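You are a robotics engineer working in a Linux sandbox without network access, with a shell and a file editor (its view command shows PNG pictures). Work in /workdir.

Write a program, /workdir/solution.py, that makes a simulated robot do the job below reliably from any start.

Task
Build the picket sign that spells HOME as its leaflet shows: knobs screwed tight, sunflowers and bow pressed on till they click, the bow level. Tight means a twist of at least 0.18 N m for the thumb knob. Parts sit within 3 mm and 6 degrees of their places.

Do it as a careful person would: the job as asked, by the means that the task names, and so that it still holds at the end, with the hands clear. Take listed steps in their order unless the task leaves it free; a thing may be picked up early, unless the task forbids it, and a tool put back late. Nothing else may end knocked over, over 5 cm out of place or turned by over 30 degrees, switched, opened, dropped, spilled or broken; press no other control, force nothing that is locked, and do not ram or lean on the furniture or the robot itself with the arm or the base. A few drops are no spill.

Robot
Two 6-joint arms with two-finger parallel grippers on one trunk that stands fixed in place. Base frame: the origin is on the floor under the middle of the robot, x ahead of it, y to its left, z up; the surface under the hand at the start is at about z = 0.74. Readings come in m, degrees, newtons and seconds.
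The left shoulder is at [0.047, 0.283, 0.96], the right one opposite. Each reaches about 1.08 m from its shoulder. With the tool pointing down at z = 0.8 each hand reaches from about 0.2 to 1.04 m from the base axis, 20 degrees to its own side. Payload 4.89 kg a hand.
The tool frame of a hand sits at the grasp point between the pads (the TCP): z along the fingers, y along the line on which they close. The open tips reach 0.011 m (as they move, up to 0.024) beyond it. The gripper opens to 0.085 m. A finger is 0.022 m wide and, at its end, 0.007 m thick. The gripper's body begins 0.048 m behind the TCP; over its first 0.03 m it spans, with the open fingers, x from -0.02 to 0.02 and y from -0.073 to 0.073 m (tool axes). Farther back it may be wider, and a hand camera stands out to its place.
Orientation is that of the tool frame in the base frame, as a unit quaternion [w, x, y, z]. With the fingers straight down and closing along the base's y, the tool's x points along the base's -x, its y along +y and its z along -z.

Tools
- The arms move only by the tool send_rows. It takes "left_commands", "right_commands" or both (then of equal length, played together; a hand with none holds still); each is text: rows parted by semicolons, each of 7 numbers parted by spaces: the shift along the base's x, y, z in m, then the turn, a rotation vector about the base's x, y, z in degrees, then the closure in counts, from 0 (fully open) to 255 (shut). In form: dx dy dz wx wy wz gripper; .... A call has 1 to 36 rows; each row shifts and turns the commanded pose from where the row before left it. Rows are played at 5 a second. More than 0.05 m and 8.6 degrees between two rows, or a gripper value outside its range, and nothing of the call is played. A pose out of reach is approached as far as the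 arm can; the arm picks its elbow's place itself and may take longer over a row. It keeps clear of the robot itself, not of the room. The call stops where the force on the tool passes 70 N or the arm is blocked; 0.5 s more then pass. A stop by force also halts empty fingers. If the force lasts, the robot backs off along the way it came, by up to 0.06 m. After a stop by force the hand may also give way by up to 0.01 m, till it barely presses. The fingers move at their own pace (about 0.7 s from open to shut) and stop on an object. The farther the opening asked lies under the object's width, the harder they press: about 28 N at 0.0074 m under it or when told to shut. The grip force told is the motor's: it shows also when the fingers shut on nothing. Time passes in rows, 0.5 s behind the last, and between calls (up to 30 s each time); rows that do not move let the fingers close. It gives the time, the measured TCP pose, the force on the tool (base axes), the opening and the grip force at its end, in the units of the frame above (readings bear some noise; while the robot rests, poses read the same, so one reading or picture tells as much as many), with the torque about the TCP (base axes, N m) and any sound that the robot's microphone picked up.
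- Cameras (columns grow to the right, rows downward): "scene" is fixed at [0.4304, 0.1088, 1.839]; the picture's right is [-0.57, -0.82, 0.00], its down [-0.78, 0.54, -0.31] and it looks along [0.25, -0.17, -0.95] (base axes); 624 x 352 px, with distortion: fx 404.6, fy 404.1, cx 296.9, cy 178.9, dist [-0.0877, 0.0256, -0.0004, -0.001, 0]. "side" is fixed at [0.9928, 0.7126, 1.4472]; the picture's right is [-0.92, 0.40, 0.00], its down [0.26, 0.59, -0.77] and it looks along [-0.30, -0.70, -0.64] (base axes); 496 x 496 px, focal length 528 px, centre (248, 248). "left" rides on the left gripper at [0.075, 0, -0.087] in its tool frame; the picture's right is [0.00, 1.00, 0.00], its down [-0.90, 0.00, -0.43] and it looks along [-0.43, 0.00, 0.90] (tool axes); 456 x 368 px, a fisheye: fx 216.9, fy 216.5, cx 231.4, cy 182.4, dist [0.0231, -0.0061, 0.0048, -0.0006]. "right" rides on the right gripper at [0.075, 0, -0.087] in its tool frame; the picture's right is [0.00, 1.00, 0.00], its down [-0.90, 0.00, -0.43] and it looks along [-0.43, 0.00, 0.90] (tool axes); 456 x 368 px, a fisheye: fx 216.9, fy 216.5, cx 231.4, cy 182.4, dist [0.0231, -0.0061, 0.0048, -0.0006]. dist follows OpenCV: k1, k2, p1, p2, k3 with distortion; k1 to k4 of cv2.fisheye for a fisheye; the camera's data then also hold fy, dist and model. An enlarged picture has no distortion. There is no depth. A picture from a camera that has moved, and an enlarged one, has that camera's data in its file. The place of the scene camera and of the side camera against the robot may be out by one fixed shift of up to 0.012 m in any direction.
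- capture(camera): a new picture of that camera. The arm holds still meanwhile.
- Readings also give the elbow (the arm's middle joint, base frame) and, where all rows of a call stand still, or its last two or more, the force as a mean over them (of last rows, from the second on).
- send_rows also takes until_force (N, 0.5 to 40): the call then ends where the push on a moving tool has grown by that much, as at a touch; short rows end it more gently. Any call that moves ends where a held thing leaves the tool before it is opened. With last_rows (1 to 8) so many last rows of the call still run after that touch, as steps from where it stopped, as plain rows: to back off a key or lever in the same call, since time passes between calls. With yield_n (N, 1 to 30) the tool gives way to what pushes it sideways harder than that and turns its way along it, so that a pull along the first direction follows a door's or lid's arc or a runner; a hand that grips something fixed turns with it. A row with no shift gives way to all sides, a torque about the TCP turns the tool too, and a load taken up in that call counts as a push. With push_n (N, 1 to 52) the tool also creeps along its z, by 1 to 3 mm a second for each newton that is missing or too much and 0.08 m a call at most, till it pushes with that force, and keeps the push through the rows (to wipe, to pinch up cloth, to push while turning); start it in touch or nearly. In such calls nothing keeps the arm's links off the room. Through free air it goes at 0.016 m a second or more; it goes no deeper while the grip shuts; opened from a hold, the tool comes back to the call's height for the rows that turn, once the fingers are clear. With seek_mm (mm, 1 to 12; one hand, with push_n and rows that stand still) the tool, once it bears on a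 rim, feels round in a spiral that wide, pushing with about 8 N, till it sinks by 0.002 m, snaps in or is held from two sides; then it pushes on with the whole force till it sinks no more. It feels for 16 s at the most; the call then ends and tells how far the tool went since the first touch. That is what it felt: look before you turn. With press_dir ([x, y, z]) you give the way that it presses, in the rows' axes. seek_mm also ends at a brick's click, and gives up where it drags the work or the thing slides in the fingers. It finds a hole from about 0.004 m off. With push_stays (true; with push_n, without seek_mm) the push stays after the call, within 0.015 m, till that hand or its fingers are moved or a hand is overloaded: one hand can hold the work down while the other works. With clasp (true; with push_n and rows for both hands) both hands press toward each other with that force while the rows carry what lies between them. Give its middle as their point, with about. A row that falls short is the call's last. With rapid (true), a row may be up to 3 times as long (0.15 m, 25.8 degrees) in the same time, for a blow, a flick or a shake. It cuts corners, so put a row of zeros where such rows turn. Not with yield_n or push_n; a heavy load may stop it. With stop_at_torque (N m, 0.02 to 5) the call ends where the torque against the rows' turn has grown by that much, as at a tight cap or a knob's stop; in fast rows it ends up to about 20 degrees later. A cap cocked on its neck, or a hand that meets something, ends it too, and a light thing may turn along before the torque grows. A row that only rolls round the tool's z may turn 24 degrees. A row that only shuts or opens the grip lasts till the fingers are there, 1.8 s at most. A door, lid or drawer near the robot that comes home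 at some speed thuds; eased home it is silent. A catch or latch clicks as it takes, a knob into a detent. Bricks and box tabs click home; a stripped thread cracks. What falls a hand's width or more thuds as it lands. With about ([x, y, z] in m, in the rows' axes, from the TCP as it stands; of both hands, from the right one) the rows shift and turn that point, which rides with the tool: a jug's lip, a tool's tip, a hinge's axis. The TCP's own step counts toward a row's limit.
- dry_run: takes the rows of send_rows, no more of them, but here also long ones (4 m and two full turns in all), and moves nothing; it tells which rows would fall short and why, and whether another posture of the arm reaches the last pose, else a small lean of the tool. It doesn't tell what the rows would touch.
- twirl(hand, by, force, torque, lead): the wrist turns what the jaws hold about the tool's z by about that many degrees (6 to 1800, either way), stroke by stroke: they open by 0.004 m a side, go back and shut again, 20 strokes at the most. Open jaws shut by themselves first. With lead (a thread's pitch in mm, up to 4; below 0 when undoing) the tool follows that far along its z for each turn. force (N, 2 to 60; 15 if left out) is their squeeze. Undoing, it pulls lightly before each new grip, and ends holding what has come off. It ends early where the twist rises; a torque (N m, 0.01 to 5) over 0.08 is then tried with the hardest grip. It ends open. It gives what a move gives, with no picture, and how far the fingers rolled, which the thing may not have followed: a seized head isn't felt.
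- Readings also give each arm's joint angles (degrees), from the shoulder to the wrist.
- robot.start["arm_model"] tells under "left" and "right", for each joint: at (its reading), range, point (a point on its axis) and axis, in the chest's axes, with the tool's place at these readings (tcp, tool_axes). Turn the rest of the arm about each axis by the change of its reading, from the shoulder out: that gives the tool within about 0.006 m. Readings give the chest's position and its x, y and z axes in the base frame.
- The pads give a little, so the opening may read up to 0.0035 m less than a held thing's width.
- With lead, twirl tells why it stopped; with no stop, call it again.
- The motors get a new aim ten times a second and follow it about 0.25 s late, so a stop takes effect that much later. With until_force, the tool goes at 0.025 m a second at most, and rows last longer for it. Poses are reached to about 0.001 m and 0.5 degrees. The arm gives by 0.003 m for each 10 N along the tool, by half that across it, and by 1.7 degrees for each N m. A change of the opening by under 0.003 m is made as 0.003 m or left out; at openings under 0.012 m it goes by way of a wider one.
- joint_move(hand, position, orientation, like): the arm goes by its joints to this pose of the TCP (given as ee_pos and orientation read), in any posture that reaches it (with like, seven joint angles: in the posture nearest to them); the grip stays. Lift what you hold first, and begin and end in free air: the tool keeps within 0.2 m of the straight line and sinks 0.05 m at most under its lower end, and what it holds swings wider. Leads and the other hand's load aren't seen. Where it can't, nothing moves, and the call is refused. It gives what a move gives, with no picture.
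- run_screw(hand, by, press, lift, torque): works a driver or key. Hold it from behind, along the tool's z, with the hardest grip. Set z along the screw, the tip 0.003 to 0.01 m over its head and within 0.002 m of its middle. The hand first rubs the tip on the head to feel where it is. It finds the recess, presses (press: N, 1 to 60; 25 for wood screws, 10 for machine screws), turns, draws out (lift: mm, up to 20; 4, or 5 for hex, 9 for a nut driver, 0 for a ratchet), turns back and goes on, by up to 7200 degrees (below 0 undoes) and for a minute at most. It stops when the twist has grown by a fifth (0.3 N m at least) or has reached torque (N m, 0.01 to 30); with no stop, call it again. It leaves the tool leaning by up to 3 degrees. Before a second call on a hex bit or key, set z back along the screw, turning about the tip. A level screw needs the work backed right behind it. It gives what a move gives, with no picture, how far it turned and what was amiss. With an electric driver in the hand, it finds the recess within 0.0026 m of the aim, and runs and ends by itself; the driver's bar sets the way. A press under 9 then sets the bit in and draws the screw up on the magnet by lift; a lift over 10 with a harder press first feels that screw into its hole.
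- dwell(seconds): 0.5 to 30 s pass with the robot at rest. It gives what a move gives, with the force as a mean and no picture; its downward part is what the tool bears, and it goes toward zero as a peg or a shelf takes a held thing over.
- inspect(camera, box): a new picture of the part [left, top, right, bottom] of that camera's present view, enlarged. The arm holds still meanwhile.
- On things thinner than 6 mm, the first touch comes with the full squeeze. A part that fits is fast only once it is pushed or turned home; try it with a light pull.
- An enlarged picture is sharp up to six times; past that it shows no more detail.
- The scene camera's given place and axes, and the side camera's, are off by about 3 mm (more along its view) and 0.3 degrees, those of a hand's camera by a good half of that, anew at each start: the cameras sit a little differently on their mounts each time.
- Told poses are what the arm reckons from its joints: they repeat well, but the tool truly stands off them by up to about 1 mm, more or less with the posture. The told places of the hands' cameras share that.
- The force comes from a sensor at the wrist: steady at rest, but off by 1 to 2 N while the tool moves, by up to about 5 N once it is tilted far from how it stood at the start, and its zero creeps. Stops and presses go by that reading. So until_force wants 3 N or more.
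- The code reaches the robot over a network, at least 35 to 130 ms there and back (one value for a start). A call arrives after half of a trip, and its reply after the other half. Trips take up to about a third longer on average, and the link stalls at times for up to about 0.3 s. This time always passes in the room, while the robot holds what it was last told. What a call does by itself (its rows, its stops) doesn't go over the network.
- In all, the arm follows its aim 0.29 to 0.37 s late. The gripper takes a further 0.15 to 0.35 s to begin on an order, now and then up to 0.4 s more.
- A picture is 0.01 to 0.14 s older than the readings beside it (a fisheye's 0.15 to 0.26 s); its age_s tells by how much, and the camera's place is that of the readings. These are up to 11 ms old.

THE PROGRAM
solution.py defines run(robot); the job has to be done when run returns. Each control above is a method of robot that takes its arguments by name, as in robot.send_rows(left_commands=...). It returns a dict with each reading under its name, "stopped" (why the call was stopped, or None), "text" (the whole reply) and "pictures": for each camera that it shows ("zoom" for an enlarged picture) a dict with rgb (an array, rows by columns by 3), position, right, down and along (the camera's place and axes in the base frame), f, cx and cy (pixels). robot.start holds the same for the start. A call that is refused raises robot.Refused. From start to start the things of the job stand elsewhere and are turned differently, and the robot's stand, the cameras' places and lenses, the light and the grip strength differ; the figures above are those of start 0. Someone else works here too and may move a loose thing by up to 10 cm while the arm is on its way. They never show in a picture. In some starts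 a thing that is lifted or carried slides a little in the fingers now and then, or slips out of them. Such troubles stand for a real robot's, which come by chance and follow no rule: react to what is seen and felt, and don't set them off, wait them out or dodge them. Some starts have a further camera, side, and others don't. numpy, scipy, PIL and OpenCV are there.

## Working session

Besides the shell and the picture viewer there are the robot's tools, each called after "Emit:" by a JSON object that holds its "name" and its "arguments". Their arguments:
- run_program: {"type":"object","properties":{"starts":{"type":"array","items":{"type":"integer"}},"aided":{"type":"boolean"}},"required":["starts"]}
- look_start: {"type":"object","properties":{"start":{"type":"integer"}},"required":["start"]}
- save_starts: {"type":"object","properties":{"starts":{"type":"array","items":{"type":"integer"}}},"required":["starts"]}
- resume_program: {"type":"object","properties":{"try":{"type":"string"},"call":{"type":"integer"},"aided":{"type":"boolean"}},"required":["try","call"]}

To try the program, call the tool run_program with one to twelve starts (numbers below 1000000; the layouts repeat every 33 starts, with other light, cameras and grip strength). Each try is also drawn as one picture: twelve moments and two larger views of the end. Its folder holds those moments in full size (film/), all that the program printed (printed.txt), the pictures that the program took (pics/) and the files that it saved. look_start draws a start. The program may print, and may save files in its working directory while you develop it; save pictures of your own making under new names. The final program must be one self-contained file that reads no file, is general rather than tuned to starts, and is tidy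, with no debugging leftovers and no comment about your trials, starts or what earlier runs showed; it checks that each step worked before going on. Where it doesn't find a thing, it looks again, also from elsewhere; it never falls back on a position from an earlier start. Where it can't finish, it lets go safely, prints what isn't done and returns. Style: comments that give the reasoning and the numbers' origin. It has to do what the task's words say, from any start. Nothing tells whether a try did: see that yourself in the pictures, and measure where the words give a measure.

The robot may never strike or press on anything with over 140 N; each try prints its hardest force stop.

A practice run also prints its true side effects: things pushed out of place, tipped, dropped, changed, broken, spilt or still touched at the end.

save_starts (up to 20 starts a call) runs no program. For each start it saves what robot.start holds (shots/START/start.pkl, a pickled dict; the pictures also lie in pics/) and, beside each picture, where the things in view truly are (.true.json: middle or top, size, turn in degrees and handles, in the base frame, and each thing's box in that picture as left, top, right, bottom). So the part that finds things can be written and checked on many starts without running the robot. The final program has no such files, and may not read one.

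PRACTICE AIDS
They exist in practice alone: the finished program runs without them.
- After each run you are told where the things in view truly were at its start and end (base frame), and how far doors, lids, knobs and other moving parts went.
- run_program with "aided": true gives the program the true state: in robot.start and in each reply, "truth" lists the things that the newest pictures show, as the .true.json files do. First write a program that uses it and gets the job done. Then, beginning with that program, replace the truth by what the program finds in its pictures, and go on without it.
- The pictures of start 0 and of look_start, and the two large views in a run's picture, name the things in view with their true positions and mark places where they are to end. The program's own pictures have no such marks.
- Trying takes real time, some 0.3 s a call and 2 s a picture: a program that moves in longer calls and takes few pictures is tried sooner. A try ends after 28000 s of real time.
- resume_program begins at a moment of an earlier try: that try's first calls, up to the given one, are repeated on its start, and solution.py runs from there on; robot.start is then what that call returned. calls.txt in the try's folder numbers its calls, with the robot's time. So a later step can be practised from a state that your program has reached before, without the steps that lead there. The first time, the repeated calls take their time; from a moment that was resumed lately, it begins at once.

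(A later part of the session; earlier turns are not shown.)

```bash
cd /workdir; cat src/05_dev.py src/10_geom.py src/20_models.py
```

```text
import pickle, os, time, base64  #DEV
LOGS = {}  #DEV
SHOTS = []  #DEV
def note(*a, level=1):  #DEV
    import numpy as np  #DEV
    np.set_printoptions(precision=2, suppress=True, linewidth=250)  #DEV
    if not LOGS: LOGS.update({1: open('log.txt', 'w'), 2: open('full.txt', 'w')})  #DEV
    for k in range(level, 3): LOGS[k].write(' '.join(str(x) for x in a) + '\n'); LOGS[k].flush()  #DEV
def keep(arm, shot, view):  #DEV
    view.number = len(SHOTS); SHOTS.append(0)  #DEV
    pickle.dump(dict(shot={k: v for k, v in shot.items() if k != 'rgb'}, jpg=cv2.imencode('.png', shot['rgb'])[1].tobytes(), mount=arm.mount, opening=arm.opening, tool=arm.pose, tint=arm.tint, side=arm.side, time=arm.reply['time_s']), open('v%03d.pkl' % view.number, 'wb'))  #DEV
    note('    view', view.number, level=2)  #DEV
def show(T): return '%s tilt %.1f head %.2f' % ((T[:3, 3] * 1000).round(1), tilt(T), heading(T))  #DEV
def extras(reply): return {k: v for k, v in reply.items() if not k.startswith(('left', 'right', 'chest', 'text', 'pictures', 'arm_model', 'time_s', 'truth')) and v is not None}  #DEV
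class Counted:  #DEV
    def __init__(self, robot): self.r, self.start, self.Refused, self.n = robot, robot.start, robot.Refused, 0  #DEV
    def __getattr__(self, name):  #DEV
        def call(**k): self.n += 1; return getattr(self.r, name)(**k)  #DEV
        return call  #DEV
def checkpoint(job, name):  #DEV
    part = lambda p: dict(p.__dict__)  #DEV
    d = dict(n=job.robot.n, arms=[{k: (v if k != 'lens' else dict(v, rgb=v['rgb'].shape)) for k, v in a.__dict__.items() if k not in ('robot', 'reply')} for a in job.arms], room=dict(table=job.room.table, board=job.room.board, leaflet=[(s.corners, p) for s, p in job.room.leaflet]), back=part(job.back), loose=[part(p) for p in job.loose], mounted=[part(p) for p in job.mounted])  #DEV
    pickle.dump(d, open('state_%s.pkl' % name, 'wb')); note('checkpoint', name, 'call', d['n'])  #DEV
def restore(robot, blob, cls):  #DEV
    d = pickle.loads(base64.b64decode(blob)); job = cls.__new__(cls); job.robot = robot; robot.n = d['n']; job.vacated = []  #DEV
    def make(cls, fields): o = cls.__new__(cls); o.__dict__.update(fields); return o  #DEV
    def part(fields): p = Part(fields['kind'], fields['pose']); p.__dict__.update(fields); return p  #DEV
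    job.arms = [make(Arm, dict(a, robot=robot, load=None, heard='', lens=dict(a['lens'], rgb=np.zeros(a['lens']['rgb'], np.uint8)))) for a in d['arms']]  #DEV
    for a in job.arms: a.read(robot.start)  #DEV
    job.room = make(Room, dict(d['room'], leaflet=[(Solid(c), p) for c, p in d['room']['leaflet']]))  #DEV
    job.back, job.loose, job.mounted = part(d['back']), [part(p) for p in d['loose']], [part(p) for p in d['mounted']]  #DEV
    return job  #DEV
STATE = None  #DEV
import collections
import functools
import itertools

import cv2
import numpy as np
from scipy.ndimage import gaussian_filter
from scipy.spatial import ConvexHull
from scipy.spatial.transform import Rotation

MM = 0.001
UP = np.array([0.0, 0.0, 1.0])
SIX_WAYS = np.vstack([np.eye(3), -np.eye(3)])


# ---------------------------------------------------------------- geometry

def unit(v):
    return np.asarray(v, float) / np.linalg.norm(v)


def rot(vector):
    """Rotation matrix of a rotation vector in degrees."""
    return Rotation.from_rotvec(np.asarray(vector, float), degrees=True).as_matrix()


def rotvec(matrix):
    return Rotation.from_matrix(matrix).as_rotvec(degrees=True)


def rot_z(degrees):
    return rot([0, 0, degrees])


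def swing(a, b):
    """Rotation vector (degrees) of the shortest turn from direction a to direction b."""
    axis = np.cross(a, b)
    sine = np.linalg.norm(axis)
    if sine < 1e-9:
        return np.zeros(3) if np.dot(a, b) > 0 else 180 * unit(np.cross(a, [0.6, 0.8, 0.1]))
    return axis / sine * np.degrees(np.arctan2(sine, np.dot(a, b)))


def angle(a, b):
    return float(np.linalg.norm(swing(a, b)))


def wrap(degrees, period=360):
    return (degrees + period / 2) % period - period / 2


def frame(place=(0, 0, 0), axes=None):
    """A pose as a 4 x 4 matrix."""
    pose = np.eye(4)
    pose[:3, 3] = place
    if axes is not None:
        pose[:3, :3] = axes
    return pose


def inverse(pose):
    return frame(-pose[:3, :3].T @ pose[:3, 3], pose[:3, :3].T)


def carry(pose, points):
    """Points of a pose's own frame, in the frame that the pose is given in."""
    return np.asarray(points, float) @ pose[:3, :3].T + pose[:3, 3]


def shifted(pose, shift):
    return frame(pose[:3, 3] + shift, pose[:3, :3])


def heading(pose):
    return float(np.degrees(np.arctan2(pose[1, 0], pose[0, 0])))


def tilt(pose):
    return angle(pose[:3, 2], UP)


class Solid:
    """A convex body, given by its corners."""

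    def __init__(self, corners):
        self.corners = np.asarray(corners, float)
        self.planes = np.unique(ConvexHull(self.corners).equations.round(7), axis=0)
        self.middle = self.corners.mean(0)
        self.radius = np.linalg.norm(self.corners - self.middle, axis=1).max()

    def crossed(self, eye, points, reach, margin):
        """Which sight lines eye + t (point - eye), 0 < t < reach, pass through the grown body."""
        slope = (points - eye) @ self.planes[:, :3].T
        start = self.planes[:, :3] @ eye + self.planes[:, 3] - margin
        cut = -start / np.where(np.abs(slope) < 1e-12, 1e-12, slope)
        enter = np.where(slope <= -1e-12, cut, 0).max(1)
        leave = np.where(slope > -1e-12, cut, reach).min(1)
        return np.maximum(enter, 0) < np.minimum(leave, reach)

    def gap(self, points):
        """Distance of points from the body (a lower bound near corners; below 0 inside)."""
        return (points @ self.planes[:, :3].T + self.planes[:, 3]).max(1)


def ring(radius, z, x=0.0, y=0.0, count=28):
    """A level circle; like the three helpers below it takes millimetres and gives metres."""
    turn = np.arange(count) * 2 * np.pi / count
    return np.c_[x + radius * np.cos(turn), y + radius * np.sin(turn), np.full(count, z)] * MM


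def outline(corners, z):
    return np.c_[np.asarray(corners, float), np.full(len(corners), z)] * MM


def prism(corners, bottom, top):
    return Solid(np.vstack([outline(corners, bottom), outline(corners, top)]))


def turned(profile, x=0.0, y=0.0, count=28):
    """A body of revolution from (radius, z) pairs."""
    return Solid(np.vstack([ring(radius, z, x, y, count) for radius, z in profile]))


def oblong(x0, x1, y0, y1):
    return [(x0, y0), (x1, y0), (x1, y1), (x0, y1)]


# ---------------------------------------------------------------- the kit
# Sizes are in mm, measured in close-up pictures of the parts. Each part's frame has its origin in
# the middle of its underside, z out of the sign's face and x toward the sign's top (the ring).

BRIGHT, DARK = np.ones(3) / 3 ** 0.5, -np.ones(3) / 3 ** 0.5


class Layer:
    """Shapes of one colour: solids (their joint silhouette counts) or flat outlines.

    shade is the colour step from outside to inside, or None where it has to be learnt from the
    picture. reach gives the search widths (mm) at which the layer is of use: small details need a
    narrow search, and rough outlines would spoil one.
    """

    def __init__(self, shapes, shade=None, reach=(0, 99), weight=1.0, hidden_by=()):
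        self.shapes, self.shade, self.reach = shapes, shade, np.array(reach) * MM
        self.weight, self.hidden_by = weight, hidden_by


class Model:
    """A part: its body, the layers by which it is seen, and the turn after which it repeats."""

    def __init__(self, solids, layers, period=360):
        self.solids, self.layers, self.period = solids, layers, period
        self.corners = np.vstack([solid.corners for solid in solids])
        self.middle = (self.corners.min(0) + self.corners.max(0)) / 2
        self.radius = np.linalg.norm(self.corners - self.middle, axis=1).max()

    def at(self, pose):
        return [(solid, pose) for solid in self.solids]


ROUND = 0  # the period of a part that looks the same at every turn

# The back's origin lies on its face. The outer columns are threaded studs, the inner ones pegs.
ROWS = (-62.0, 62.0)
COLUMNS = (99.0, 33.0, -33.0, -99.0)
PEG_TOP = 26.0
PEGS = [turned([(2.95, 0), (2.95, PEG_TOP - 1.4), (1.9, PEG_TOP)], x, y, 16)
        for x in ROWS for y in COLUMNS]
PEG_ENDS = [ring(1.95, PEG_TOP, x, y, 16) for x in ROWS for y in COLUMNS]
PANEL = prism(oblong(-84.7, 84.7, -144.5, 144.5), -14, 0)
BACK = Model([PANEL] + PEGS, [Layer([PANEL], weight=0.5, hidden_by=PEGS), Layer(PEGS, reach=(0, 3)),
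                              Layer(PEG_ENDS, reach=(0, 0.7))])
HANGER = ring(11.5, -7, 98)

PLANK = 9.0  # thickness of pickets and rails
BOSS_TOP = 16.0
PICKET_OUTLINE = [(-94.8, -25.9), (91.9, -25.9), (117.9, 0), (91.9, 25.9), (-94.8, 25.9)]
SLAT = prism(PICKET_OUTLINE, 0, PLANK)
BOSS = prism(oblong(-7.8, 7.8, -7.8, 7.8), PLANK, BOSS_TOP - 0.6)
PICKET = Model([SLAT, BOSS], [Layer([SLAT], weight=0.5), Layer([BOSS], reach=(0, 2)),
                              Layer([ring(3.4, PLANK, x) for x in ROWS], DARK, (0, 3), 3)])

RAIL_OUTLINE = oblong(-12.9, 12.9, -134.9, 134.9)
BAR = prism(RAIL_OUTLINE, 0, PLANK)
RAIL = Model([BAR], [Layer([BAR], weight=0.5),
                     Layer([ring(3.4, PLANK, 0, y) for y in COLUMNS], DARK, (0, 3), 3)], 180)

KNOB_SOLIDS = [turned([(13.6, 5.3), (13.6, 15.9), (9, 17.3), (3, 18)]), turned([(9, 0), (9, 5.3)])]
KNOB = Model(KNOB_SOLIDS, [Layer(KNOB_SOLIDS)], ROUND)

# The petals' jagged rim only gives the sunflower's rough place; its dark heart gives the exact one.
PETALS = turned([(15.5, 13), (16.5, 17.6)])
HEART = turned([(8.45, 17), (5.9, 19.9), (2, 21)])
STALK = turned([(9.2, 0), (9.2, 12)])
SUNFLOWER = Model([turned([(9.2, 11), (18.5, 15), (17, 19)]), HEART, STALK],
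                  [Layer([PETALS], reach=(2, 99), weight=0.3), Layer([HEART], reach=(0, 4)),
                   Layer([STALK], reach=(0, 2), hidden_by=[turned([(19, 11), (19, 19)])])], ROUND)

PLATE_OUTLINE = oblong(-27.85, 27.85, -24.85, 24.85)
PLATE = prism(PLATE_OUTLINE, 0, 14)
LETTERS = {
    'H': [(21, 17), (21, 10), (3.5, 10), (3.5, -10), (21, -10), (21, -17), (-21, -17), (-21, -10),
          (-3.5, -10), (-3.5, 10), (-21, 10), (-21, 17)],
    'M': [(21, 17), (21, 10), (2.5, 0), (21, -10), (21, -17), (-21, -17), (-21, -10), (7, -10),
          (-11, 0), (7, 10), (-21, 10), (-21, 17)],
    'E': [(21, 17), (21, -14), (14, -14), (14, 10), (3.5, 10), (3.5, -9.5), (-3.5, -9.5),
          (-3.5, 10), (-14, 10), (-14, -14), (-21, -14), (-21, 17)],
}
POST_X, POST_SHOULDER, POST_TOP = 18.0, 25.7, 32.0
GARLAND = turned([(23, 14), (23, 20), (19, 24)], -1)
POST = [turned([(5.95, POST_SHOULDER - 0.8), (5.95, POST_SHOULDER)], POST_X),
        turned([(2.85, POST_SHOULDER), (2.85, 30.5), (2.1, POST_TOP)], POST_X, count=16)]
WREATH = Model([PLATE, GARLAND] + POST,
               [Layer([PLATE], hidden_by=[GARLAND] + POST), Layer(POST, reach=(0, 2), weight=2)])
BARE_PLAQUE = Model([PLATE], [Layer([PLATE])], 180)


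def letter_plaque(letter):
    face = Layer([outline(LETTERS[letter], 16.2)], BRIGHT, (0, 2))
    return Model([PLATE, prism(oblong(-21, 21, -17, 17), 14, 16)], [Layer([PLATE]), face],
                 180 if letter == 'H' else 360)


LOBE = [(2.8, 5), (7.4, 16.7), (7.3, 19.7), (5.9, 21.8), (3.6, 22.9)]
BOW_SOLIDS = [turned([(5.7, 0), (5.7, 11.7)])] + [
    prism([(flip * x, side * y) for x, y in LOBE for flip in (1, -1)], 0, 10.4) for side in (1, -1)]
BOW = Model(BOW_SOLIDS, [Layer(BOW_SOLIDS)], 180)

MODELS = {'back': BACK, 'white picket': PICKET, 'green picket': PICKET, 'rail': RAIL, 'knob': KNOB,
          'sunflower': SUNFLOWER, 'plaque': BARE_PLAQUE, 'wreath': WREATH, 'bow': BOW,
          **{letter: letter_plaque(letter) for letter in LETTERS}}
```

```bash
cd /workdir; cat src/30_fit.py src/40_survey.py
```

```text
# ---------------------------------------------------------------- pictures and pose fitting

def tip_reach(opening):
    """How far the finger tips stand beyond the TCP: they swing on 57 mm links, from 11 mm when
    open to 24 mm when shut."""
    return 0.0241 - 0.057 + np.sqrt(0.057 ** 2 - (opening / 2 - 0.0062) ** 2)


def gripper_solids(opening):
    """Pads, finger links and body in the tool frame."""
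    y, tip = opening / 2 / MM, tip_reach(opening) / MM
    solids = [prism(oblong(-38, 38, -38, 38), -75, -130), prism(oblong(-20, 20, -38, 38), -48, -80)]
    for side in (1, -1):
        solids.append(prism(oblong(-11, 11, side * y, side * (y + 7)), tip - 38, tip))
        links = [(9, y + 7, tip - 5), (9, y + 14, tip - 8), (13, y + 2, tip - 38),
                 (14, y + 22, tip - 36), (14, y / 2 + 54, tip - 50), (20, y + 2, tip - 46),
                 (20, 8, -60), (20, 70, -65)]
        solids.append(Solid([np.array([s * a, side * b, c]) * MM
                             for a, b, c in links for s in (1, -1)]))
    return solids


class View:
    """A hand camera's picture with the camera's pose (x right, y down, z along).

    That pose is reckoned from the tool's, so that what is seen and where the hand goes agree.
    """

    def __init__(self, picture, tool, mount, opening):
        self.tool, self.camera = tool, tool @ mount
        self.focal = np.array([picture['f'], picture.get('fy', picture['f'])], float)
        self.centre = np.array([picture['cx'], picture['cy']], float) - 0.5  # told from the corner
        self.fisheye = picture['dist'] if picture.get('model') == 'fisheye' else None
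        self.rgb = np.asarray(picture['rgb'], np.float32)
        self.gripper = [(solid, self.tool) for solid in gripper_solids(opening)]
        self.blurred = {}

    @property
    def eye(self):
        return self.camera[:3, 3]

    def local(self, points):
        return (np.asarray(points, float) - self.eye) @ self.camera[:3, :3]

    def project(self, points):
        local = self.local(points)
        if self.fisheye is None:
            return self.centre + self.focal * local[..., :2] / np.maximum(local[..., 2:], 1e-3)
        off = np.linalg.norm(local[..., :2], axis=-1, keepdims=True) + 1e-12
        theta = np.arctan2(off, local[..., 2:])
        bent = theta * (1 + sum(k * theta ** (2 * i + 2) for i, k in enumerate(self.fisheye)))
        return self.centre + self.focal * local[..., :2] * bent / off

    def inside(self, pixels, border=2):
        size = np.array(self.rgb.shape[1::-1])
        return np.all((pixels > border) & (pixels < size - 1 - border), axis=-1)

    def colours(self, pixels, blur=0.7):
        """Colours at a 2-D array of pixel positions."""
        blur = max(0.7, round(blur * 2) / 2)
        if blur not in self.blurred:
            self.blurred[blur] = cv2.GaussianBlur(self.rgb, (0, 0), blur)
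        return cv2.remap(self.blurred[blur], pixels.astype(np.float32), None, cv2.INTER_LINEAR,
                         borderMode=cv2.BORDER_REPLICATE)

    def blocked(self, points, bodies, reach=0.995, margin=MM):
        """Which sight lines to the points meet one of the (solid, pose) bodies."""
        hit = np.zeros(len(points), bool)
        rays = points - self.eye
        rays /= np.linalg.norm(rays, axis=1, keepdims=True)
        for solid, pose in bodies:
            near = np.linalg.norm(np.cross(rays, carry(pose, solid.middle) - self.eye), axis=1)
            test = (near < solid.radius + 2 * abs(margin)) & ~hit
            if test.any():
                back = inverse(pose)
                hit[test] = solid.crossed(carry(back, self.eye), carry(back, points[test]),
                                          reach, margin)
        return hit


def along_loop(view, world, spacing):
    """Evenly spread points on a closed loop, with the loop's outward normals in the picture."""
    pixels = view.project(world)
    sides = np.roll(pixels, -1, 0) - pixels
    lengths = np.linalg.norm(sides, axis=1) + 1e-9
    ends = np.cumsum(lengths)
    count = int(np.clip(ends[-1] / spacing, 12, 160))
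    at = (np.arange(count) + 0.5) * ends[-1] / count
    side = np.searchsorted(ends, at)
    share = (1 - (ends[side] - at) / lengths[side])[:, None]
    points = world[side] * (1 - share) + np.roll(world, -1, 0)[side] * share
    sense = np.sign(np.sum(pixels[:, 0] * sides[:, 1] - pixels[:, 1] * sides[:, 0]))
    return points, sense * sides[side][:, ::-1] * [1, -1] / lengths[side, None]


def contour(view, layer, pose, others):
    """Visible points of a layer's outline, with their normals."""
    points, normals = [], []
    for shape in layer.shapes:
        if isinstance(shape, Solid):
            world = carry(pose, shape.corners)
            hull = cv2.convexHull(view.project(world).astype(np.float32), returnPoints=False)
            on, normal = along_loop(view, world[hull[:, 0]], 4)
            siblings = [(other, pose) for other in layer.shapes if other is not shape]
            free = ~view.blocked(on, siblings, 9, 0.2 * MM)
        else:
            on, normal = along_loop(view, carry(pose, shape), 4)
            free = np.full(len(on), (view.eye - on[0]) @ pose[:3, 2] > 0)
        points.append(on[free])
        normals.append(normal[free])
    points, normals = np.vstack(points), np.vstack(normals)
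    seen = view.inside(view.project(points), 4) & (view.local(points)[:, 2] > 0.02)
    seen &= ~view.blocked(points, view.gripper, 9 if layer.shade is None else 0.995)
    seen &= ~view.blocked(points, others)
    seen &= ~view.blocked(points, [(solid, pose) for solid in layer.hidden_by], 0.995, 0)
    return points[seen], normals[seen]


def belonging(colours, inner, outer):
    """For each colour, the chance that it is the part's and not the surroundings', judged by
    histograms of the colours just inside and just outside the present outline."""
    cells = np.minimum(np.sqrt(np.maximum(colours, 0)) * 1.5, 23).astype(int) @ [576, 24, 1]
    counts = []
    for chosen in (cells[:, inner], cells[:, outer]):
        count = np.bincount(chosen.ravel(), minlength=24 ** 3).reshape(24, 24, 24) / chosen.size
        counts.append(gaussian_filter(count, 0.6).ravel()[cells] + 1e-6)
    return counts[0] / (counts[0] + counts[1])


def find_edges(view, layer, points, normals, reach):
    """Search along each normal, up to reach metres, for the layer's edge.

    Returns the edges' offsets in metres and a weight that is 0 where there is no edge.
    """
    scale = view.focal[0] / view.local(points)[:, 2]
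    step = max(1.0, float(np.median(scale)) * reach / 10)
    span = int(np.ceil(max(2.0, np.median(scale) * reach / step)))
    offsets = np.arange(-span - 5, span + 6)
    pixels = view.project(points)[:, None] + normals[:, None] * (offsets * step)[:, None]
    colours = view.colours(pixels, 0.6 * step)
    change = (colours[:, 2:] - colours[:, :-2]) / 2
    floor = 25 + (colours[:, 2:] + colours[:, :-2]).mean(2) / 2
    if layer.shade is None:
        strength = np.linalg.norm(change, axis=2) / np.sqrt(floor * 150)
        own = belonging(colours, offsets < -0.3 * span - 1, offsets > 0.3 * span + 1)
        sums = np.cumsum(own, 1) / 4
        drop = 2 * sums[:, 4:-5] - sums[:, :-9] - sums[:, 9:] - own[:, 5:-4] / 4 + own[:, 9:] / 4
        fitting = np.clip(drop[:, :2 * span + 1], 0.03, 1)
    else:
        strength = np.maximum(0, -change @ layer.shade) / np.sqrt(floor * 150)
        fitting = 1.0
    before, here, after = (strength[:, 3 + i:4 + i + 2 * span] for i in range(3))
    nearness = np.exp(-0.5 * (offsets[5:-5] / span) ** 2)
    merit = np.sqrt(np.minimum(here, 0.25)) * fitting * nearness
    merit *= (here >= before) & (here > after) & (here > 0.012)
    rows, best = np.arange(len(points)), merit.argmax(1)
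    low, top, high = before[rows, best], here[rows, best], after[rows, best]
    between = 0.5 * (high - low) / np.maximum(2 * top - low - high, 1e-6)
    found = (best - span + np.clip(between, -0.5, 0.5)) * step / scale
    return found, np.minimum(merit[rows, best] / nearness[best] / 0.2, 1) * (merit[rows, best] > 0)


def edge_equations(view, model, pose, reach, others):
    """Per outline point: its place, the direction in which a shift of it is seen, the shift
    that would bring it on the edge, and that edge's weight."""
    found = [(np.zeros((0, 3)), np.zeros((0, 3)), np.zeros(0), np.zeros(0))]
    for layer in model.layers:
        if not layer.reach[0] <= reach <= layer.reach[1]:
            continue
        points, normals = contour(view, layer, pose, others)
        if len(points) < 4:
            continue
        offsets, weights = find_edges(view, layer, points, normals, reach)
        local = view.local(points)
        slant = -(normals * local[:, :2]).sum(1) / local[:, 2]
        directions = np.c_[normals, slant] @ view.camera[:3, :3].T
        found.append((points, directions, offsets, weights * layer.weight))
    return [np.concatenate(column) for column in zip(*found)]


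def robust(offsets, weights, reach):
    """Cauchy weights over the variance of one edge point (0.4 mm, as neighbours err alike)."""
    return weights / (1 + (offsets / (0.25 * reach)) ** 2) / max(0.4 * MM, 0.25 * reach) ** 2


class Fit:
    """A fitted pose; share is the part of the visible outline that lies on an edge."""

    def __init__(self, pose, share, count):
        self.pose, self.share, self.count = pose, share, count


def fit_pose(model, pose, views, reaches, spread, others=(), axes=None, riders=()):
    """Move a model till its outlines lie on the pictures' edges.

    reaches are the search widths of the rounds, in mm. spread says how far the pose may be
    expected to lie from this first guess: mm along, then degrees about, the given axes (the
    guess's own by default). others are bodies that may hide it; riders are further (model, pose,
    others) that move along with it.
    """
    anchor, members = pose, [(model, pose, others), *riders]
    axes = np.kron(np.eye(2), anchor[:3, :3] if axes is None else axes)
    sigma = np.r_[np.array(spread[:3]) * MM, np.radians(spread[3:])]
    prior = axes @ np.diag(sigma ** -2) @ axes.T
    for reach in np.array(reaches) * MM:
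        motion = pose @ inverse(anchor)
        parts = [edge_equations(view, shape, motion @ start, reach, hiding)
                 for view in views for shape, start, hiding in members]
        points, directions, offsets, weights = (np.concatenate(c) for c in zip(*parts))
        if len(points) < 8:  # a close-up may show only the details of a later round
            fit = Fit(pose, 0.0, 0)
            continue
        rows = np.c_[directions, np.cross(points - pose[:3, 3], directions)]
        away = np.r_[pose[:3, 3] - anchor[:3, 3],
                     np.radians(rotvec(pose[:3, :3] @ anchor[:3, :3].T))]
        step = np.zeros(6)
        for width in (2, 1, 1, 1):
            weighted = rows.T * robust(offsets - rows @ step, weights, reach * width)
            step = np.linalg.solve(weighted @ rows + prior, weighted @ offsets - prior @ away)
        pose = frame(pose[:3, 3] + step[:3], rot(np.degrees(step[3:])) @ pose[:3, :3])
        close = np.exp(-0.5 * ((offsets - rows @ step) / (0.45 * reach)) ** 2)
        fit = Fit(pose, float(np.mean(close * np.minimum(2 * weights, 1))), len(points))
    return fit


def fit_mount(model, pose, views, height):
    """How the camera truly sits in the tool frame, from views of one thing with the hand turned.

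    The told place errs by up to 3 mm and 0.3 degrees. That error turns with the hand while the
    thing stays, so both can be solved for together. Only its upright part hardly shows that way;
    the thing's known height settles it. Returns the mount and the thing's pose.
    """
    told, error = inverse(views[0].tool) @ views[0].camera, np.zeros(6)
    prior = np.diag(np.r_[1, 1, 0.1 * MM, 1, 1, 1, [3 * MM] * 3, [0.004] * 3] ** -2)
    for reach in np.array([6, 5, 4, 3, 2, 2, 1.5, 1, 1, 1]) * MM:
        parts = []
        for view in views:
            points, directions, offsets, weights = edge_equations(view, model, pose, reach, ())
            seen = directions @ view.camera[:3, :3]
            rows = np.c_[directions, np.cross(points - pose[:3, 3], directions),
                         -seen, -np.cross(view.local(points), seen)]
            parts.append((rows, offsets, weights))
        rows, offsets, weights = (np.concatenate(c) for c in zip(*parts))
        step = np.zeros(12)
        for width in (2, 1, 1, 1):
            weighted = rows.T * robust(offsets - rows @ step, weights, reach * width) / 10
            away = np.r_[0, 0, pose[2, 3] - height, 0, 0, 0, error]
            step = np.linalg.solve(weighted @ rows + prior, weighted @ offsets - prior @ away)
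        pose = frame(pose[:3, 3] + step[:3], rot(np.degrees(step[3:6])) @ pose[:3, :3])
        error += step[6:]
        mount = told @ frame(error[:3], rot(np.degrees(error[3:])))
        for view in views:
            view.camera = view.tool @ mount
    return mount, pose


# ---------------------------------------------------------------- finding things by colour

TABLE_Z = 0.74  # the told height of the surface
BOARD_Z = TABLE_Z + 0.009  # the kit lies on a 9 mm board
FACE_Z = BOARD_Z + 0.014  # the back's face; most parts have their top within 3 mm of this height


def chroma(rgb):
    """Logarithms of red and of blue over green; the 6 keeps noise in the dark from looking gaudy."""
    logs = np.log(rgb + 6)
    return logs[..., 0] - logs[..., 1], logs[..., 2] - logs[..., 1]


def board_tint(view):
    """The board's chroma in a camera; all colours are judged against it, which undoes the cast.

    It is the tan that lies right below the camera: farther out the floor has nearly the same.
    """
    steps = np.linspace(-0.15, 0.15, 60)
    below = np.stack(np.broadcast_arrays(view.eye[0] + steps[:, None], view.eye[1] + 2 * steps,
                                         BOARD_Z), -1)
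    pixels = view.project(below)
    rgb = view.colours(pixels, 1)[view.inside(pixels)]
    red, blue = chroma(rgb)
    tan = (red > 0.05) & (red < 0.35) & (blue < -0.15) & (blue > -0.55) & (rgb[:, 1] > 70)
    lean = red + 0.57 * blue  # higher on the darker wood of the back and the rails
    tan &= lean < np.percentile(lean[tan], 20) + 0.05
    return np.median(red[tan]), np.median(blue[tan])


def paint(view, tint):
    """Per pixel: red and blue against the board's, and brightness against the board's."""
    rgb = cv2.GaussianBlur(view.rgb, (0, 0), 0.8)
    red, blue = chroma(rgb)
    red, blue, light = red - tint[0], blue - tint[1], rgb.mean(2)
    glaring = rgb.min(2) > 232  # clipped to a hueless white, which only paint and paper reach
    red[glaring], blue[glaring] = -0.15, 0.22
    board = (np.hypot(red, blue) < 0.07) & (light > 50)
    table = (np.hypot(red + 0.27, blue - 0.36) < 0.09) & (light > 60)
    levels = np.r_[light[board], light[table] / 1.2]
    return np.dstack([red, blue, light / (np.median(levels) if len(levels) > 500 else 140)])


def colour_classes(colour):
    """Masks by colour. Against the board (0, 0, 1) the table is about (-0.27, 0.36, 1.2), paper and
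    white paint (-0.15, 0.2, 1.5), green paint (-0.29, 0.1, 1.1), the back and rails (0.1, 0.06,
    0.7), black parts (-0.16, 0.3, 0.2 to 0.8 with their sheen) and petals (0.2, -0.7, 0.9)."""
    red, blue, light = np.moveaxis(colour, -1, 0)
    bluish = (blue - red > 0.535) & (blue > 0.25)
    greenish = (red < -0.17) & (blue + 1.3 * red <= -0.08) & ((blue > -0.03) | (red < -0.26))
    grey = (blue > 0.1) & (red < -0.05) & ~bluish & ~greenish
    return {
        'table': bluish & (light > 0.5),
        'board': (np.hypot(red, blue) < 0.09) & (light > 0.6),
        'white': grey & (light > 0.95),
        'paper': grey & (light > 0.95) & (blue - red < 0.48),
        'green': greenish & (light > 0.5),
        'leaf': greenish & (blue < 0.1) & (red < -0.33),
        'brown': (red + 0.57 * blue > 0.06) & (red > 0.025) & (blue < 0.2) & (light < 1.25),
        'black': (grey & (light < 0.85)) | ((light < 0.5) & (blue > 0.08) & (red < 0.05)),
        'yellow': (blue < -0.2) & (red > -0.2),  # in sunlight the petals' red clips
        'red': (red > 0.12) & (blue > 0.12) & (red + blue > 0.36),
    }


class Plan:
    """A top view of a patch of the table, pieced together from pictures and sorted by colour.

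    With a room, sight lines that meet the leaflet or pass the table's edge are left out.
    """

    def __init__(self, views, low, high, cell, height=FACE_Z, room=None):
        self.low, self.cell, self.height = np.asarray(low, float), cell, height
        xs, ys = (np.arange(a, b, cell) for a, b in zip(low, high))
        points = np.stack(np.broadcast_arrays(xs[:, None], ys[None], height), -1)
        colour = np.zeros(points.shape, np.float32)
        best = np.full(points.shape[:2], 0.45)  # cosine of the flattest sight line still used
        for view in views:
            pixels = view.project(points)
            rays = view.eye - points
            steep = rays[..., 2] / np.linalg.norm(rays, axis=2)
            ground = points - rays * (height - TABLE_Z) / rays[..., 2:]
            coarse = ground[::3, ::3]
            hiding = view.gripper + view.load + (room.leaflet if room else [])
            hidden = view.blocked(coarse.reshape(-1, 3), hiding, 1, 3 * MM)
            hidden = np.kron(hidden.reshape(coarse.shape[:2]), np.ones((3, 3), bool))
            use = view.inside(pixels) & ~hidden[:len(xs), :len(ys)] & (steep > best)
            if room:
                use &= within(room.table, ground, 0.003)
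            if view.fisheye is not None:  # the lens's rim is dark
                use &= np.linalg.norm(pixels - view.centre, axis=2) < 0.97 * view.focal[0]
            colour[use] = cv2.remap(view.paint, pixels.astype(np.float32), None,
                                    cv2.INTER_LINEAR)[use]
            best[use] = steep[use]
        self.colour = colour  #DEV
        self.seen = best > 0.45
        self.masks = {name: mask & self.seen for name, mask in colour_classes(colour).items()}
        self.open = self.seen.copy()

    def cells(self, points):
        """OpenCV drawing coordinates of world points."""
        return np.round((np.asarray(points)[:, :2] - self.low) / self.cell)[:, ::-1].astype(np.int32)

    def world(self, cells):
        return np.asarray(cells, float).reshape(-1, 2)[:, ::-1] * self.cell + self.low

    def area(self, points, grow=0.0):
        """The mask of the points' convex hull, grown (or shrunk) by so many metres."""
        mask = np.zeros(self.seen.shape, np.uint8)
        hull = cv2.convexHull(self.cells(points))
        cv2.fillConvexPoly(mask, hull, 1)
        cv2.polylines(mask, [hull], True, int(grow >= 0), max(1, int(2 * abs(grow) / self.cell)))
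        return mask > 0

    def explain(self, parts, eye):
        """Take known parts' own colours out of the masks, so that what lies on them still shows.
        Later parts cover earlier ones."""
        covered = np.zeros(self.seen.shape, bool)
        for part in parts[::-1]:
            rays = part.corners - eye
            corners = eye + rays * (self.height - eye[2]) / rays[:, 2:]
            for name in FOOTPRINTS[part.kind][0]:
                self.masks[name] &= covered | ~self.area(corners, 0.003)
            covered |= self.area(corners, -0.005)

    def patches(self, mask, least, thinnest):
        """Outlines of a mask's patches of at least that area, largest first, less thin threads."""
        brush = np.ones((int(thinnest / self.cell) | 1,) * 2)
        mask = cv2.morphologyEx(mask.astype(np.uint8), cv2.MORPH_OPEN, brush)
        loops = cv2.findContours(mask, cv2.RETR_EXTERNAL, cv2.CHAIN_APPROX_SIMPLE)[0]
        return [self.world(loop) for loop in sorted(loops, key=cv2.contourArea, reverse=True)
                if cv2.contourArea(loop) * self.cell ** 2 > least]

    def search(self, kind, count):
        """The best matches of a kind's footprint: (score, place, heading), best first.

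        The score is how much of the footprint has the kind's colours, less how much of a 7 mm
        band round it has them too. Each match is struck out, so nothing is found twice.
        """
        colours, corners, turns, least = FOOTPRINTS[kind]
        mask = (np.any([self.masks[name] for name in colours], 0) & self.open).astype(np.float32)
        shape = outline(corners, 0)
        half = int((np.linalg.norm(shape, axis=1).max() + 0.012) / self.cell)
        score, turn_of = np.zeros(mask.shape), np.zeros(mask.shape)
        for turn in turns:
            body = np.zeros((2 * half + 1,) * 2, np.uint8)
            spots = (shape @ rot_z(turn).T)[:, 1::-1] / self.cell + half
            cv2.fillPoly(body, [np.round(spots * 8).astype(np.int32)], 1, shift=3)
            distance = cv2.distanceTransform(1 - body, cv2.DIST_L2, 3) * self.cell
            band = (distance > 0.002) & (distance < 0.009)
            response = cv2.filter2D(mask, -1, body / body.sum() - band / band.sum(),
                                    borderType=cv2.BORDER_CONSTANT)
            turn_of[response > score] = turn
            score = np.maximum(score, response)
        matches = []
        while len(matches) < count and score.max() > least:
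            row, column = np.unravel_index(score.argmax(), score.shape)
            place = np.r_[self.world([column, row])[0], self.height]
            matches.append((score[row, column], place, turn_of[row, column]))
            footprint = carry(frame(place, rot_z(turn_of[row, column])), shape)
            self.open &= ~self.area(footprint, 0.004)
            score[self.area(footprint, 0.4 * np.ptp(shape, axis=0)[:2].min())] = 0
        return matches


def disc(radius):
    return ring(radius, 0)[:, :2] / MM


# kind: colour classes, footprint in mm, turns to try and the least score. The large kinds come
# first, since their holes and shadows could pass for small parts.
FOOTPRINTS = {
    'back': (['brown'], oblong(-85, 85, -145, 145), range(-90, 90, 5), 0.45),
    'sign': (['brown', 'white', 'green', 'black', 'leaf', 'yellow', 'red'],
             oblong(-85, 85, -145, 145), range(-90, 90, 3), 0.35),
    'rail': (['brown'], RAIL_OUTLINE, range(-90, 90, 4), 0.45),
    'white picket': (['white'], PICKET_OUTLINE, range(0, 360, 5), 0.5),
    'green picket': (['green'], PICKET_OUTLINE, range(0, 360, 5), 0.5),
    'plaque': (['black', 'leaf', 'white', 'green'], PLATE_OUTLINE, range(0, 180, 10), 0.5),
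    'sunflower': (['yellow'], disc(17), [0], 0.35),
    'bow': (['red'], oblong(-7, 7, -23, 23), range(0, 180, 10), 0.22),
    'knob': (['black'], disc(14), [0], 0.4),
}
KIT = {'back': 1, 'rail': 2, 'white picket': 2, 'green picket': 2, 'plaque': 4, 'sunflower': 4,
       'bow': 1, 'knob': 4}
TOPS = {'back': 0, 'rail': 6, 'white picket': 6, 'green picket': 6, 'plaque': 14, 'sunflower': 14,
        'bow': 14, 'knob': 14}  # how far (mm) a kind's origin usually lies under the plan
REACHED = (0.2, -0.95), (1.35, 0.95)  # corners of the region that the two hands can look at


def rectangle_round(points):
    return cv2.boxPoints(cv2.minAreaRect(np.asarray(points, np.float32))).astype(float)


def within(polygon, points, margin=0.0):
    """Which points lie inside a convex polygon by at least the margin, seen from above."""
    sides = ConvexHull(polygon).equations
    return (np.asarray(points)[..., :2] @ sides[:, :2].T + sides[:, 2]).max(-1) < -margin


class Room:
    """The fixed things, from a plan at the table's height: table, board, leaflet and walls."""

    def __init__(self, views):
        self.plan = plan = Plan(views, *REACHED, 0.003, TABLE_Z)
        self.table, self.board, self.leaflet = None, None, []
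        blue = plan.patches(plan.masks['table'], 0.003, 0.03)
        if not blue:
            return
        self.blue = np.vstack(blue)
        self.table = rectangle_round(self.blue)
        top = plan.area(self.table, -0.004)
        for wood in plan.patches((plan.masks['board'] | plan.masks['brown']) & top, 0.05, 0.015)[:1]:
            self.board = rectangle_round(wood)
            top[:plan.cells(self.board + 0.006)[:, 1].max()] = False
            for sheet in plan.patches(plan.masks['paper'] & top, 0.015, 0)[:1]:
                self.leaflet = self.wedge_over(sheet)

    @staticmethod
    def wedge_over(sheet):
        """The leaflet is an A-frame behind the board; its foot is the near side of the paper."""
        hull = cv2.approxPolyDP(cv2.convexHull(sheet.astype(np.float32)), 0.008, True)[:, 0]
        sides = [(a, b) for a, b in zip(hull, np.roll(hull, -1, 0)) if abs(a[1] - b[1]) > 0.2]
        if not sides:
            return []
        right, left = sorted(min(sides, key=lambda side: side[0][0] + side[1][0]),
                             key=lambda corner: corner[1])
        across = left - right
        foot = frame(np.r_[(left + right) / 2, TABLE_Z],
                     rot_z(np.degrees(np.arctan2(-across[0], across[1]))))
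        # It is an A3 sheet leaning back by 30 degrees; what wasn't seen of it may be on either side.
        half = 210 + abs(np.linalg.norm(across) / MM - 420) / 2
        return [(Solid(np.vstack([outline(oblong(0, 300, -half, half), 0),
                                  outline(oblong(130, 170, -half, half), 265)])), foot)]

    def ground(self, points):
        """The height of the board or the table under points; the board's rim is a little vague."""
        return np.where(within(self.board, points, 0.004), BOARD_Z, TABLE_Z)

    def bound(self, sense):
        """How far an arm's links may go to one side: to the table's edge, unless floor shows
        beyond it, as a wall may stand right there."""
        if self.table is None:
            return 0.0
        edge = (self.blue[:, 1] * sense).max() - 0.003
        strip = self.plan.area([(x, (edge + y) * sense) for x in (0.4, 1.0) for y in (0.05, 0.15)])
        seen = np.count_nonzero(strip & self.plan.seen)
        floor = np.count_nonzero(strip & (self.plan.masks['board'] | self.plan.masks['brown']))
        return edge + (0.1 if floor > max(0.5 * seen, 200) else 0.0)
```

```bash
cd /workdir; cat src/50_arm.py src/55_grasp.py
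```

```text
# ---------------------------------------------------------------- one arm with its camera

DOWN = np.diag([-1.0, 1.0, -1.0])  # fingers down, closing along y, camera on the robot's side
FULL_OPENING = 0.085
LEFT_THE_TOOL = 'left the tool'  # the robot's words for a thing that has slipped out
LINK_ROOM = 0.07  # the wrist's housing stands about 0.06 m out from the forearm's line
STRAIGHT = 0.9945  # the arm's stretch with the elbow still bent by 12 degrees

# stretch: 1 for a straight arm; bearing: the first joint's turn; twist: the last one's; out and
# low: how far to its side and how far down the forearm's end reaches.
Posture = collections.namedtuple('Posture', 'stretch bearing twist out low')


class Dropped(Exception):
    """The carried part has left the jaws."""


def lean_and_spin(axes):
    """A tool orientation as a lean (rotation vector) after a spin about the vertical."""
    lean = swing(-UP, axes[:, 2])
    return lean, heading(rot(lean).T @ axes @ DOWN)


class Arm:
    def __init__(self, robot, side):
        self.robot, self.side, self.sense = robot, side, 1 if side == 'left' else -1
        self.load, self.heard = None, ''
        start = robot.start
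        self.read(start)
        self.closure = 0
        self.tint = None
        self.lens = start['pictures'][side]
        model = start['arm_model'][side]
        chest = frame(start['chest position'], np.array(start['chest axes']).T)
        self.base = carry(chest, model['point'][0])
        axes = np.array([self.lens[name] for name in ('right', 'down', 'along')], float).T
        self.mount = inverse(self.pose) @ frame(self.lens['position'],
                                                Rotation.from_matrix(axes).as_matrix())
        # Till the room has been seen, no link goes farther out than the shoulder already stands.
        self.bound = self.sense * self.base[1] + LINK_ROOM

    def read(self, reply):
        w, x, y, z = reply[self.side + '_orientation']
        self.pose = frame(reply[self.side + '_ee_pos'], Rotation.from_quat([x, y, z, w]).as_matrix())
        self.force = np.array(reply.get(self.side + '_mean force', reply[self.side + '_ft_force']))
        self.heard += str(reply.get('heard') or '')
        self.torque = np.array(reply[self.side + '_ft_torque'])  #DEV
        self.opening = reply[self.side + '_width']
        self.reply = reply
        note('   ', self.side[0], reply['time_s'], (self.pose[:3, 3] * 1000).round(1), 'f', self.force.round(1), 'tq', self.torque, 'w', self.opening, extras(reply) or '', level=2)  #DEV
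        return reply

    def posture(self, pose):
        """The arm's shape with the tool at a pose.

        From the arm's model: 0.242 m from the wrist to the TCP, wrist links of 0.1 and 0.134 m,
        and 0.817 m of upper arm and forearm.
        """
        wrist = pose[:3, 3] - 0.242 * pose[:3, 2] - self.base
        aside = np.arcsin(min(1.0, 0.134 / np.hypot(*wrist[:2])))
        bearing = np.arctan2(wrist[1], wrist[0]) + self.sense * aside
        across = np.array([-np.sin(bearing), np.cos(bearing), 0.0])
        link = unit(np.cross(pose[:3, 2], across))
        span = wrist - 0.1 * link
        span -= across * (span @ across)
        return Posture(stretch=np.linalg.norm(span) / 0.817, bearing=np.degrees(bearing),
                       twist=np.degrees(np.arctan2(-link @ pose[:3, 1], -link @ pose[:3, 0])),
                       out=self.sense * (self.base + span)[1] + LINK_ROOM,
                       low=(self.base + span)[2] - LINK_ROOM)

    def reaches(self, pose):
        """Within reach, with the wrist off its stops and the forearm off the wall and the kit."""
        arm = self.posture(pose)
        return (0.25 < arm.stretch < STRAIGHT and abs(arm.twist) < 170 and arm.out <= self.bound
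                and arm.low > TABLE_Z + 0.07)

    def nearest(self, pose):
        """The pose, drawn in from the end of the arm's reach and from the wall as far as needed."""
        for _ in range(200):
            arm = self.posture(pose)
            if arm.stretch > STRAIGHT:
                pose = shifted(pose, -0.003 * rot_z(arm.bearing)[:, 0])
            elif arm.out > self.bound:
                pose = shifted(pose, [0, -0.003 * self.sense, 0])
            else:
                break
        return pose

    def path(self, start, goal, step=0.045):
        """Poses on the straight way, spinning the way round that the wrist's stops allow."""
        ends = []
        for pose in (start, goal):
            lean, spin = lean_and_spin(pose[:3, :3])
            arm = self.posture(pose)
            spin += 360 * round((arm.twist + arm.bearing - spin) / 360)
            ends.append(np.r_[pose[:3, 3], lean, spin])
        change = ends[1] - ends[0]
        turn = np.linalg.norm(change[3:6]) + abs(change[6])
        count = int(np.ceil(max(np.linalg.norm(change[:3]) / step, turn / 8.2, 1e-6)))
        stations = ends[0] + change * np.linspace(0, 1, count + 1)[:, None]
        return [frame(s[:3], rot(s[3:6]) @ rot_z(s[6]) @ DOWN) for s in stations]

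    def play(self, rows, **options):
        """Send rows of six numbers with the present closure; returns why they stopped, if so."""
        for first in range(0, len(rows), 36):
            text = '; '.join(' '.join(f'{value:.5f}' for value in row) + f' {self.closure}'
                             for row in rows[first:first + 36])
            self.read(self.robot.send_rows(**{self.side + '_commands': text}, **options))
            stopped = self.reply['stopped'] or ''
            # Jaws that have shut by 5 mm more are empty, even before the robot says so.
            if self.load and (LEFT_THE_TOOL in stopped or self.opening < self.load.width - 0.005):
                raise Dropped
            if stopped:
                return stopped
        return ''

    def move(self, *goals, step=0.045, rest=2, **options):
        """Go through poses; the still rows at the end let the arm and its pictures catch up."""
        rows = []
        for start, goal in zip((self.pose,) + goals, goals):
            poses = self.path(start, goal, step)
            rows += [np.r_[b[:3, 3] - a[:3, 3], rotvec(b[:3, :3] @ a[:3, :3].T)]
                     for a, b in zip(poses, poses[1:])]
        return self.play(rows + [np.zeros(6)] * rest, **options)

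    def settle(self, goal):
        """The joints move in steps of about 1 mm at the tool, so try again if it lands far off."""
        for _ in range(4):
            self.move(goal, rest=1)
            if (np.linalg.norm((self.pose - goal)[:2, 3]) < 0.5 * MM
                    and np.linalg.norm(rotvec(self.pose[:3, :3] @ goal[:3, :3].T)) < 0.3):
                break

    def slide(self, shift, step=0.03, rest=0, **options):
        """Shift the commanded pose, so that a press keeps its force and the aim its correction."""
        count = max(1, int(np.ceil(np.linalg.norm(shift) / step)))
        row = np.r_[np.asarray(shift, float) / count, 0, 0, 0]
        return self.play([row] * count + [np.zeros(6)] * rest, **options)

    def wait(self, rows, **options):
        return self.play([np.zeros(6)] * rows, **options)

    def aim_jaws(self, opening):
        self.closure = int(np.clip(round(255 * (1 - opening / FULL_OPENING)), 0, 255))

    def jaws(self, opening):
        self.aim_jaws(opening)
        self.wait(2)

    def picture(self, points=None):
        """A whole picture, or an enlarged one that takes in the points (six times at most)."""
        if points is None:
            shot = self.robot.capture(camera=self.side)['pictures'][self.side]
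        else:
            whole = View(self.lens, self.pose, self.mount, self.opening)
            size = np.array(whole.rgb.shape[1::-1])
            # Beyond 150 px from the middle an undistorted picture would get too coarse.
            pixels = np.clip(whole.project(points), whole.centre - 150, whole.centre + 150)
            middle = (pixels.min(0) + pixels.max(0)) / 2
            half = max(np.ptp(pixels, axis=0).max() / 2, size[0] / 14)
            box = np.r_[np.maximum(middle - half, 0), np.minimum(middle + half, size - 1)]
            reply = self.robot.inspect(camera=self.side, box=[int(value) for value in box])
            shot = reply['pictures']['zoom']
        view = View(shot, self.pose, self.mount, self.opening)
        self.tint = self.tint or board_tint(view)
        view.paint = paint(view, self.tint)
        if self.load:
            self.load.part.pose = self.load.pose
        view.load = self.load.part.bodies if self.load else []
        keep(self, shot, view)  #DEV
        return view


# ---------------------------------------------------------------- grasps

class Part:
    """A piece of the kit. A plaque's name is known only once it has been read."""

    def __init__(self, kind, pose):
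        self.kind, self.name, self.pose = kind, kind, pose
        self.spot, self.seat = (0, 0, 0), None  # once mounted: its place (mm) and pose on the back
        self.fast = False  # whether it has been felt to go home
        self.failed, self.put_off = [], 0  # grasps that didn't work; how often none was found

    @property
    def model(self):
        return MODELS[self.name]

    @property
    def bodies(self):
        return self.model.at(self.pose)

    @property
    def middle(self):
        return carry(self.pose, self.model.middle)

    @property
    def corners(self):
        return carry(self.pose, self.model.corners)

    def surround(self, margin):
        """Points round the part, for framing a picture."""
        return np.vstack([self.corners + margin * way for way in SIX_WAYS])


# A pair of faces to take a part by, in mm and degrees. spins: the turns of the jaws that meet them
# (0 closes along the part's y); middle, tips: the heights of the faces' middle and of the finger
# tips; offsets: how far along the faces the grip may lie from the part's middle; pitch: how far the
# tool may lean about its closing line and still mount the part (None: only for moving it).
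Faces = collections.namedtuple('Faces', 'spins width middle tips offsets pitch cost')


class Grip:
    """How a kind is held and put on, in mm.

    entry: how far over its place the part first meets what it goes onto.
    rest: how far over its place it stops under a light push, once it is on.
    aside: the shift in the tool's x and y that uncovers that place for the hand's camera.
    """

    def __init__(self, faces, entry, rest=0, aside=(0, 0)):
        self.faces = faces
        self.entry, self.rest, self.aside = entry * MM, rest * MM, np.array(aside) * MM


ALONG_Y, ALONG_X, EVERY_WAY = (0, 180), (90, 270), range(0, 360, 30)
STUB = PEG_TOP - 2 * PLANK  # what stands out of the rails
# A picket's boss offers less hold than its edges, but is free however the picket has fallen.
PICKET_GRIP = Grip([Faces(ALONG_Y, 52, 5, 2.2, (0, -20, 20, -40, 40), 20, 0),
                    Faces(ALONG_Y, 15.6, 12.8, 10, (0,), 0, 2.5),
                    Faces(ALONG_X, 15.6, 12.8, 10, (0,), None, 2.5)], PEG_TOP, aside=(0, 55))
GRIPS = {
    'white picket': PICKET_GRIP,
    'green picket': PICKET_GRIP,
    'rail': Grip([Faces(ALONG_X, 26, 5, 2.2, (0, -15, 15, -66, 66), 30, 0)], PEG_TOP - PLANK,
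                 aside=(0, 40)),
    'knob': Grip([Faces(EVERY_WAY, 27.2, 10.5, 4, (0,), 0, 0)], STUB, rest=6),
    'sunflower': Grip([Faces(EVERY_WAY, 37, 15, 7, (0,), 10, 0)], STUB, rest=1.6),
    'plaque': Grip([Faces(ALONG_Y, 50, 10, 6, (0, -10, 10), 20, 0),
                    Faces(ALONG_X, 56, 10, 6, (0, -10, 10), 20, 0.5)], BOSS_TOP - PLANK,
                   aside=(-40, 0)),
    'bow': Grip([Faces(ALONG_Y, 46, 6, 2.2, (0,), 10, 0), Faces(ALONG_X, 11.4, 6, 2.2, (0,), 10, 0.5)],
                POST_TOP - POST_SHOULDER),
}
TUMBLING = ('knob', 'sunflower', 'bow')  # small enough to be found lying any way up


class Grasp:
    """One way to hold a part. In the part's frame, tool is the tool's pose and centre the place
    between the pads; lift draws the fingers back from what the part lies on."""

    def __init__(self, faces, spin, pitch, offset, lift):
        self.name = spin, faces.width, offset
        self.spin, self.pitch, self.width = spin, pitch, faces.width * MM
        self.centre = rot_z(spin) @ [offset * MM, 0, faces.middle * MM]
        self.cost = faces.cost + abs(offset) / 30 + np.linalg.norm(lift) / (2 * MM)
        axes = rot_z(spin) @ rot([0, pitch, 0]) @ DOWN
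        depth, lean = (faces.middle - faces.tips) * MM, np.radians(abs(pitch))
        if abs(pitch) <= 30:  # a leaning pad's corner mustn't come much lower than upright tips do
            lift = lift + UP * max(0.0, 9 * MM * np.sin(lean) - depth * (1 - np.cos(lean)))
        self.tool = frame(self.centre + lift - axes[:, 2] * (tip_reach(self.width) - depth), axes)
        self.firm = depth + lift @ axes[:, 2] > -1 * MM  # the tips still come to the faces' middle


@functools.lru_cache(maxsize=None)
def hand_cloud(opening_mm):
    """Points on the fingers, the gripper's body, the camera and the wrist, in the tool frame."""
    solids = gripper_solids(opening_mm * MM) + [
        prism(oblong(20, 100, -25, 25), -76, -135), prism(oblong(-55, 55, -55, 55), -140, -300)]
    points = []
    for solid in solids:
        faces = ConvexHull(solid.corners).simplices
        for edge in {tuple(sorted(pair)) for face in faces for pair in itertools.combinations(face, 2)}:
            a, b = solid.corners[list(edge)]
            count = int(np.linalg.norm(a - b) / max(0.004, solid.radius / 5)) + 2
            points.append(np.linspace(a, b, count))
    return np.unique(np.vstack(points).round(5), axis=0)


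def clearance(points, bodies, far=0.03):
    """The least distance from the points to the (solid, pose) bodies, up to far."""
    least = far
    for solid, pose in bodies:
        near = np.linalg.norm(points - carry(pose, solid.middle), axis=1) < solid.radius + least
        if near.any():
            least = min(least, solid.gap(carry(inverse(pose), points[near])).min())
    return least


def hand_at(pose, opening):
    return carry(pose, hand_cloud(round(opening / MM)))


def alike(pose, model):
    """The poses in which a part looks the same as in this one."""
    return [pose @ frame(axes=rot_z(turn)) for turn in range(0, 360, model.period or 30)]


def turn_between(a, b):
    return np.linalg.norm(rotvec(a[:3, :3] @ b[:3, :3].T))


def nearest_alike(pose, model, other):
    """Of the poses that look like this one, that which is turned most like the other."""
    if model.period == ROUND:
        return frame(pose[:3, 3], rot(swing(other[:3, 2], pose[:3, 2])) @ other[:3, :3])
    return min(alike(pose, model), key=lambda turned: turn_between(turned, other))


def lean_of(tool):
    return angle(tool[:3, 2], -UP)


class Carry:
    """A plan to bring a part somewhere: the arm, its grasp, how far the jaws open round the part,
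    and the part's pose at the end."""

    def __init__(self, arm, grasp, opening, goal, cost):
        self.arm, self.grasp, self.opening, self.goal, self.cost = arm, grasp, opening, goal, cost


class Load:
    """A part in an arm's jaws; hold is its pose in the tool frame, origin where it lay."""

    def __init__(self, arm, part, grasp, hold):
        self.arm, self.part, self.grasp, self.hold = arm, part, grasp, hold
        self.width, self.origin = arm.opening, part.pose

    @property
    def pose(self):
        return self.arm.pose @ self.hold

    def tool_for(self, pose):
        return pose @ inverse(self.hold)
```

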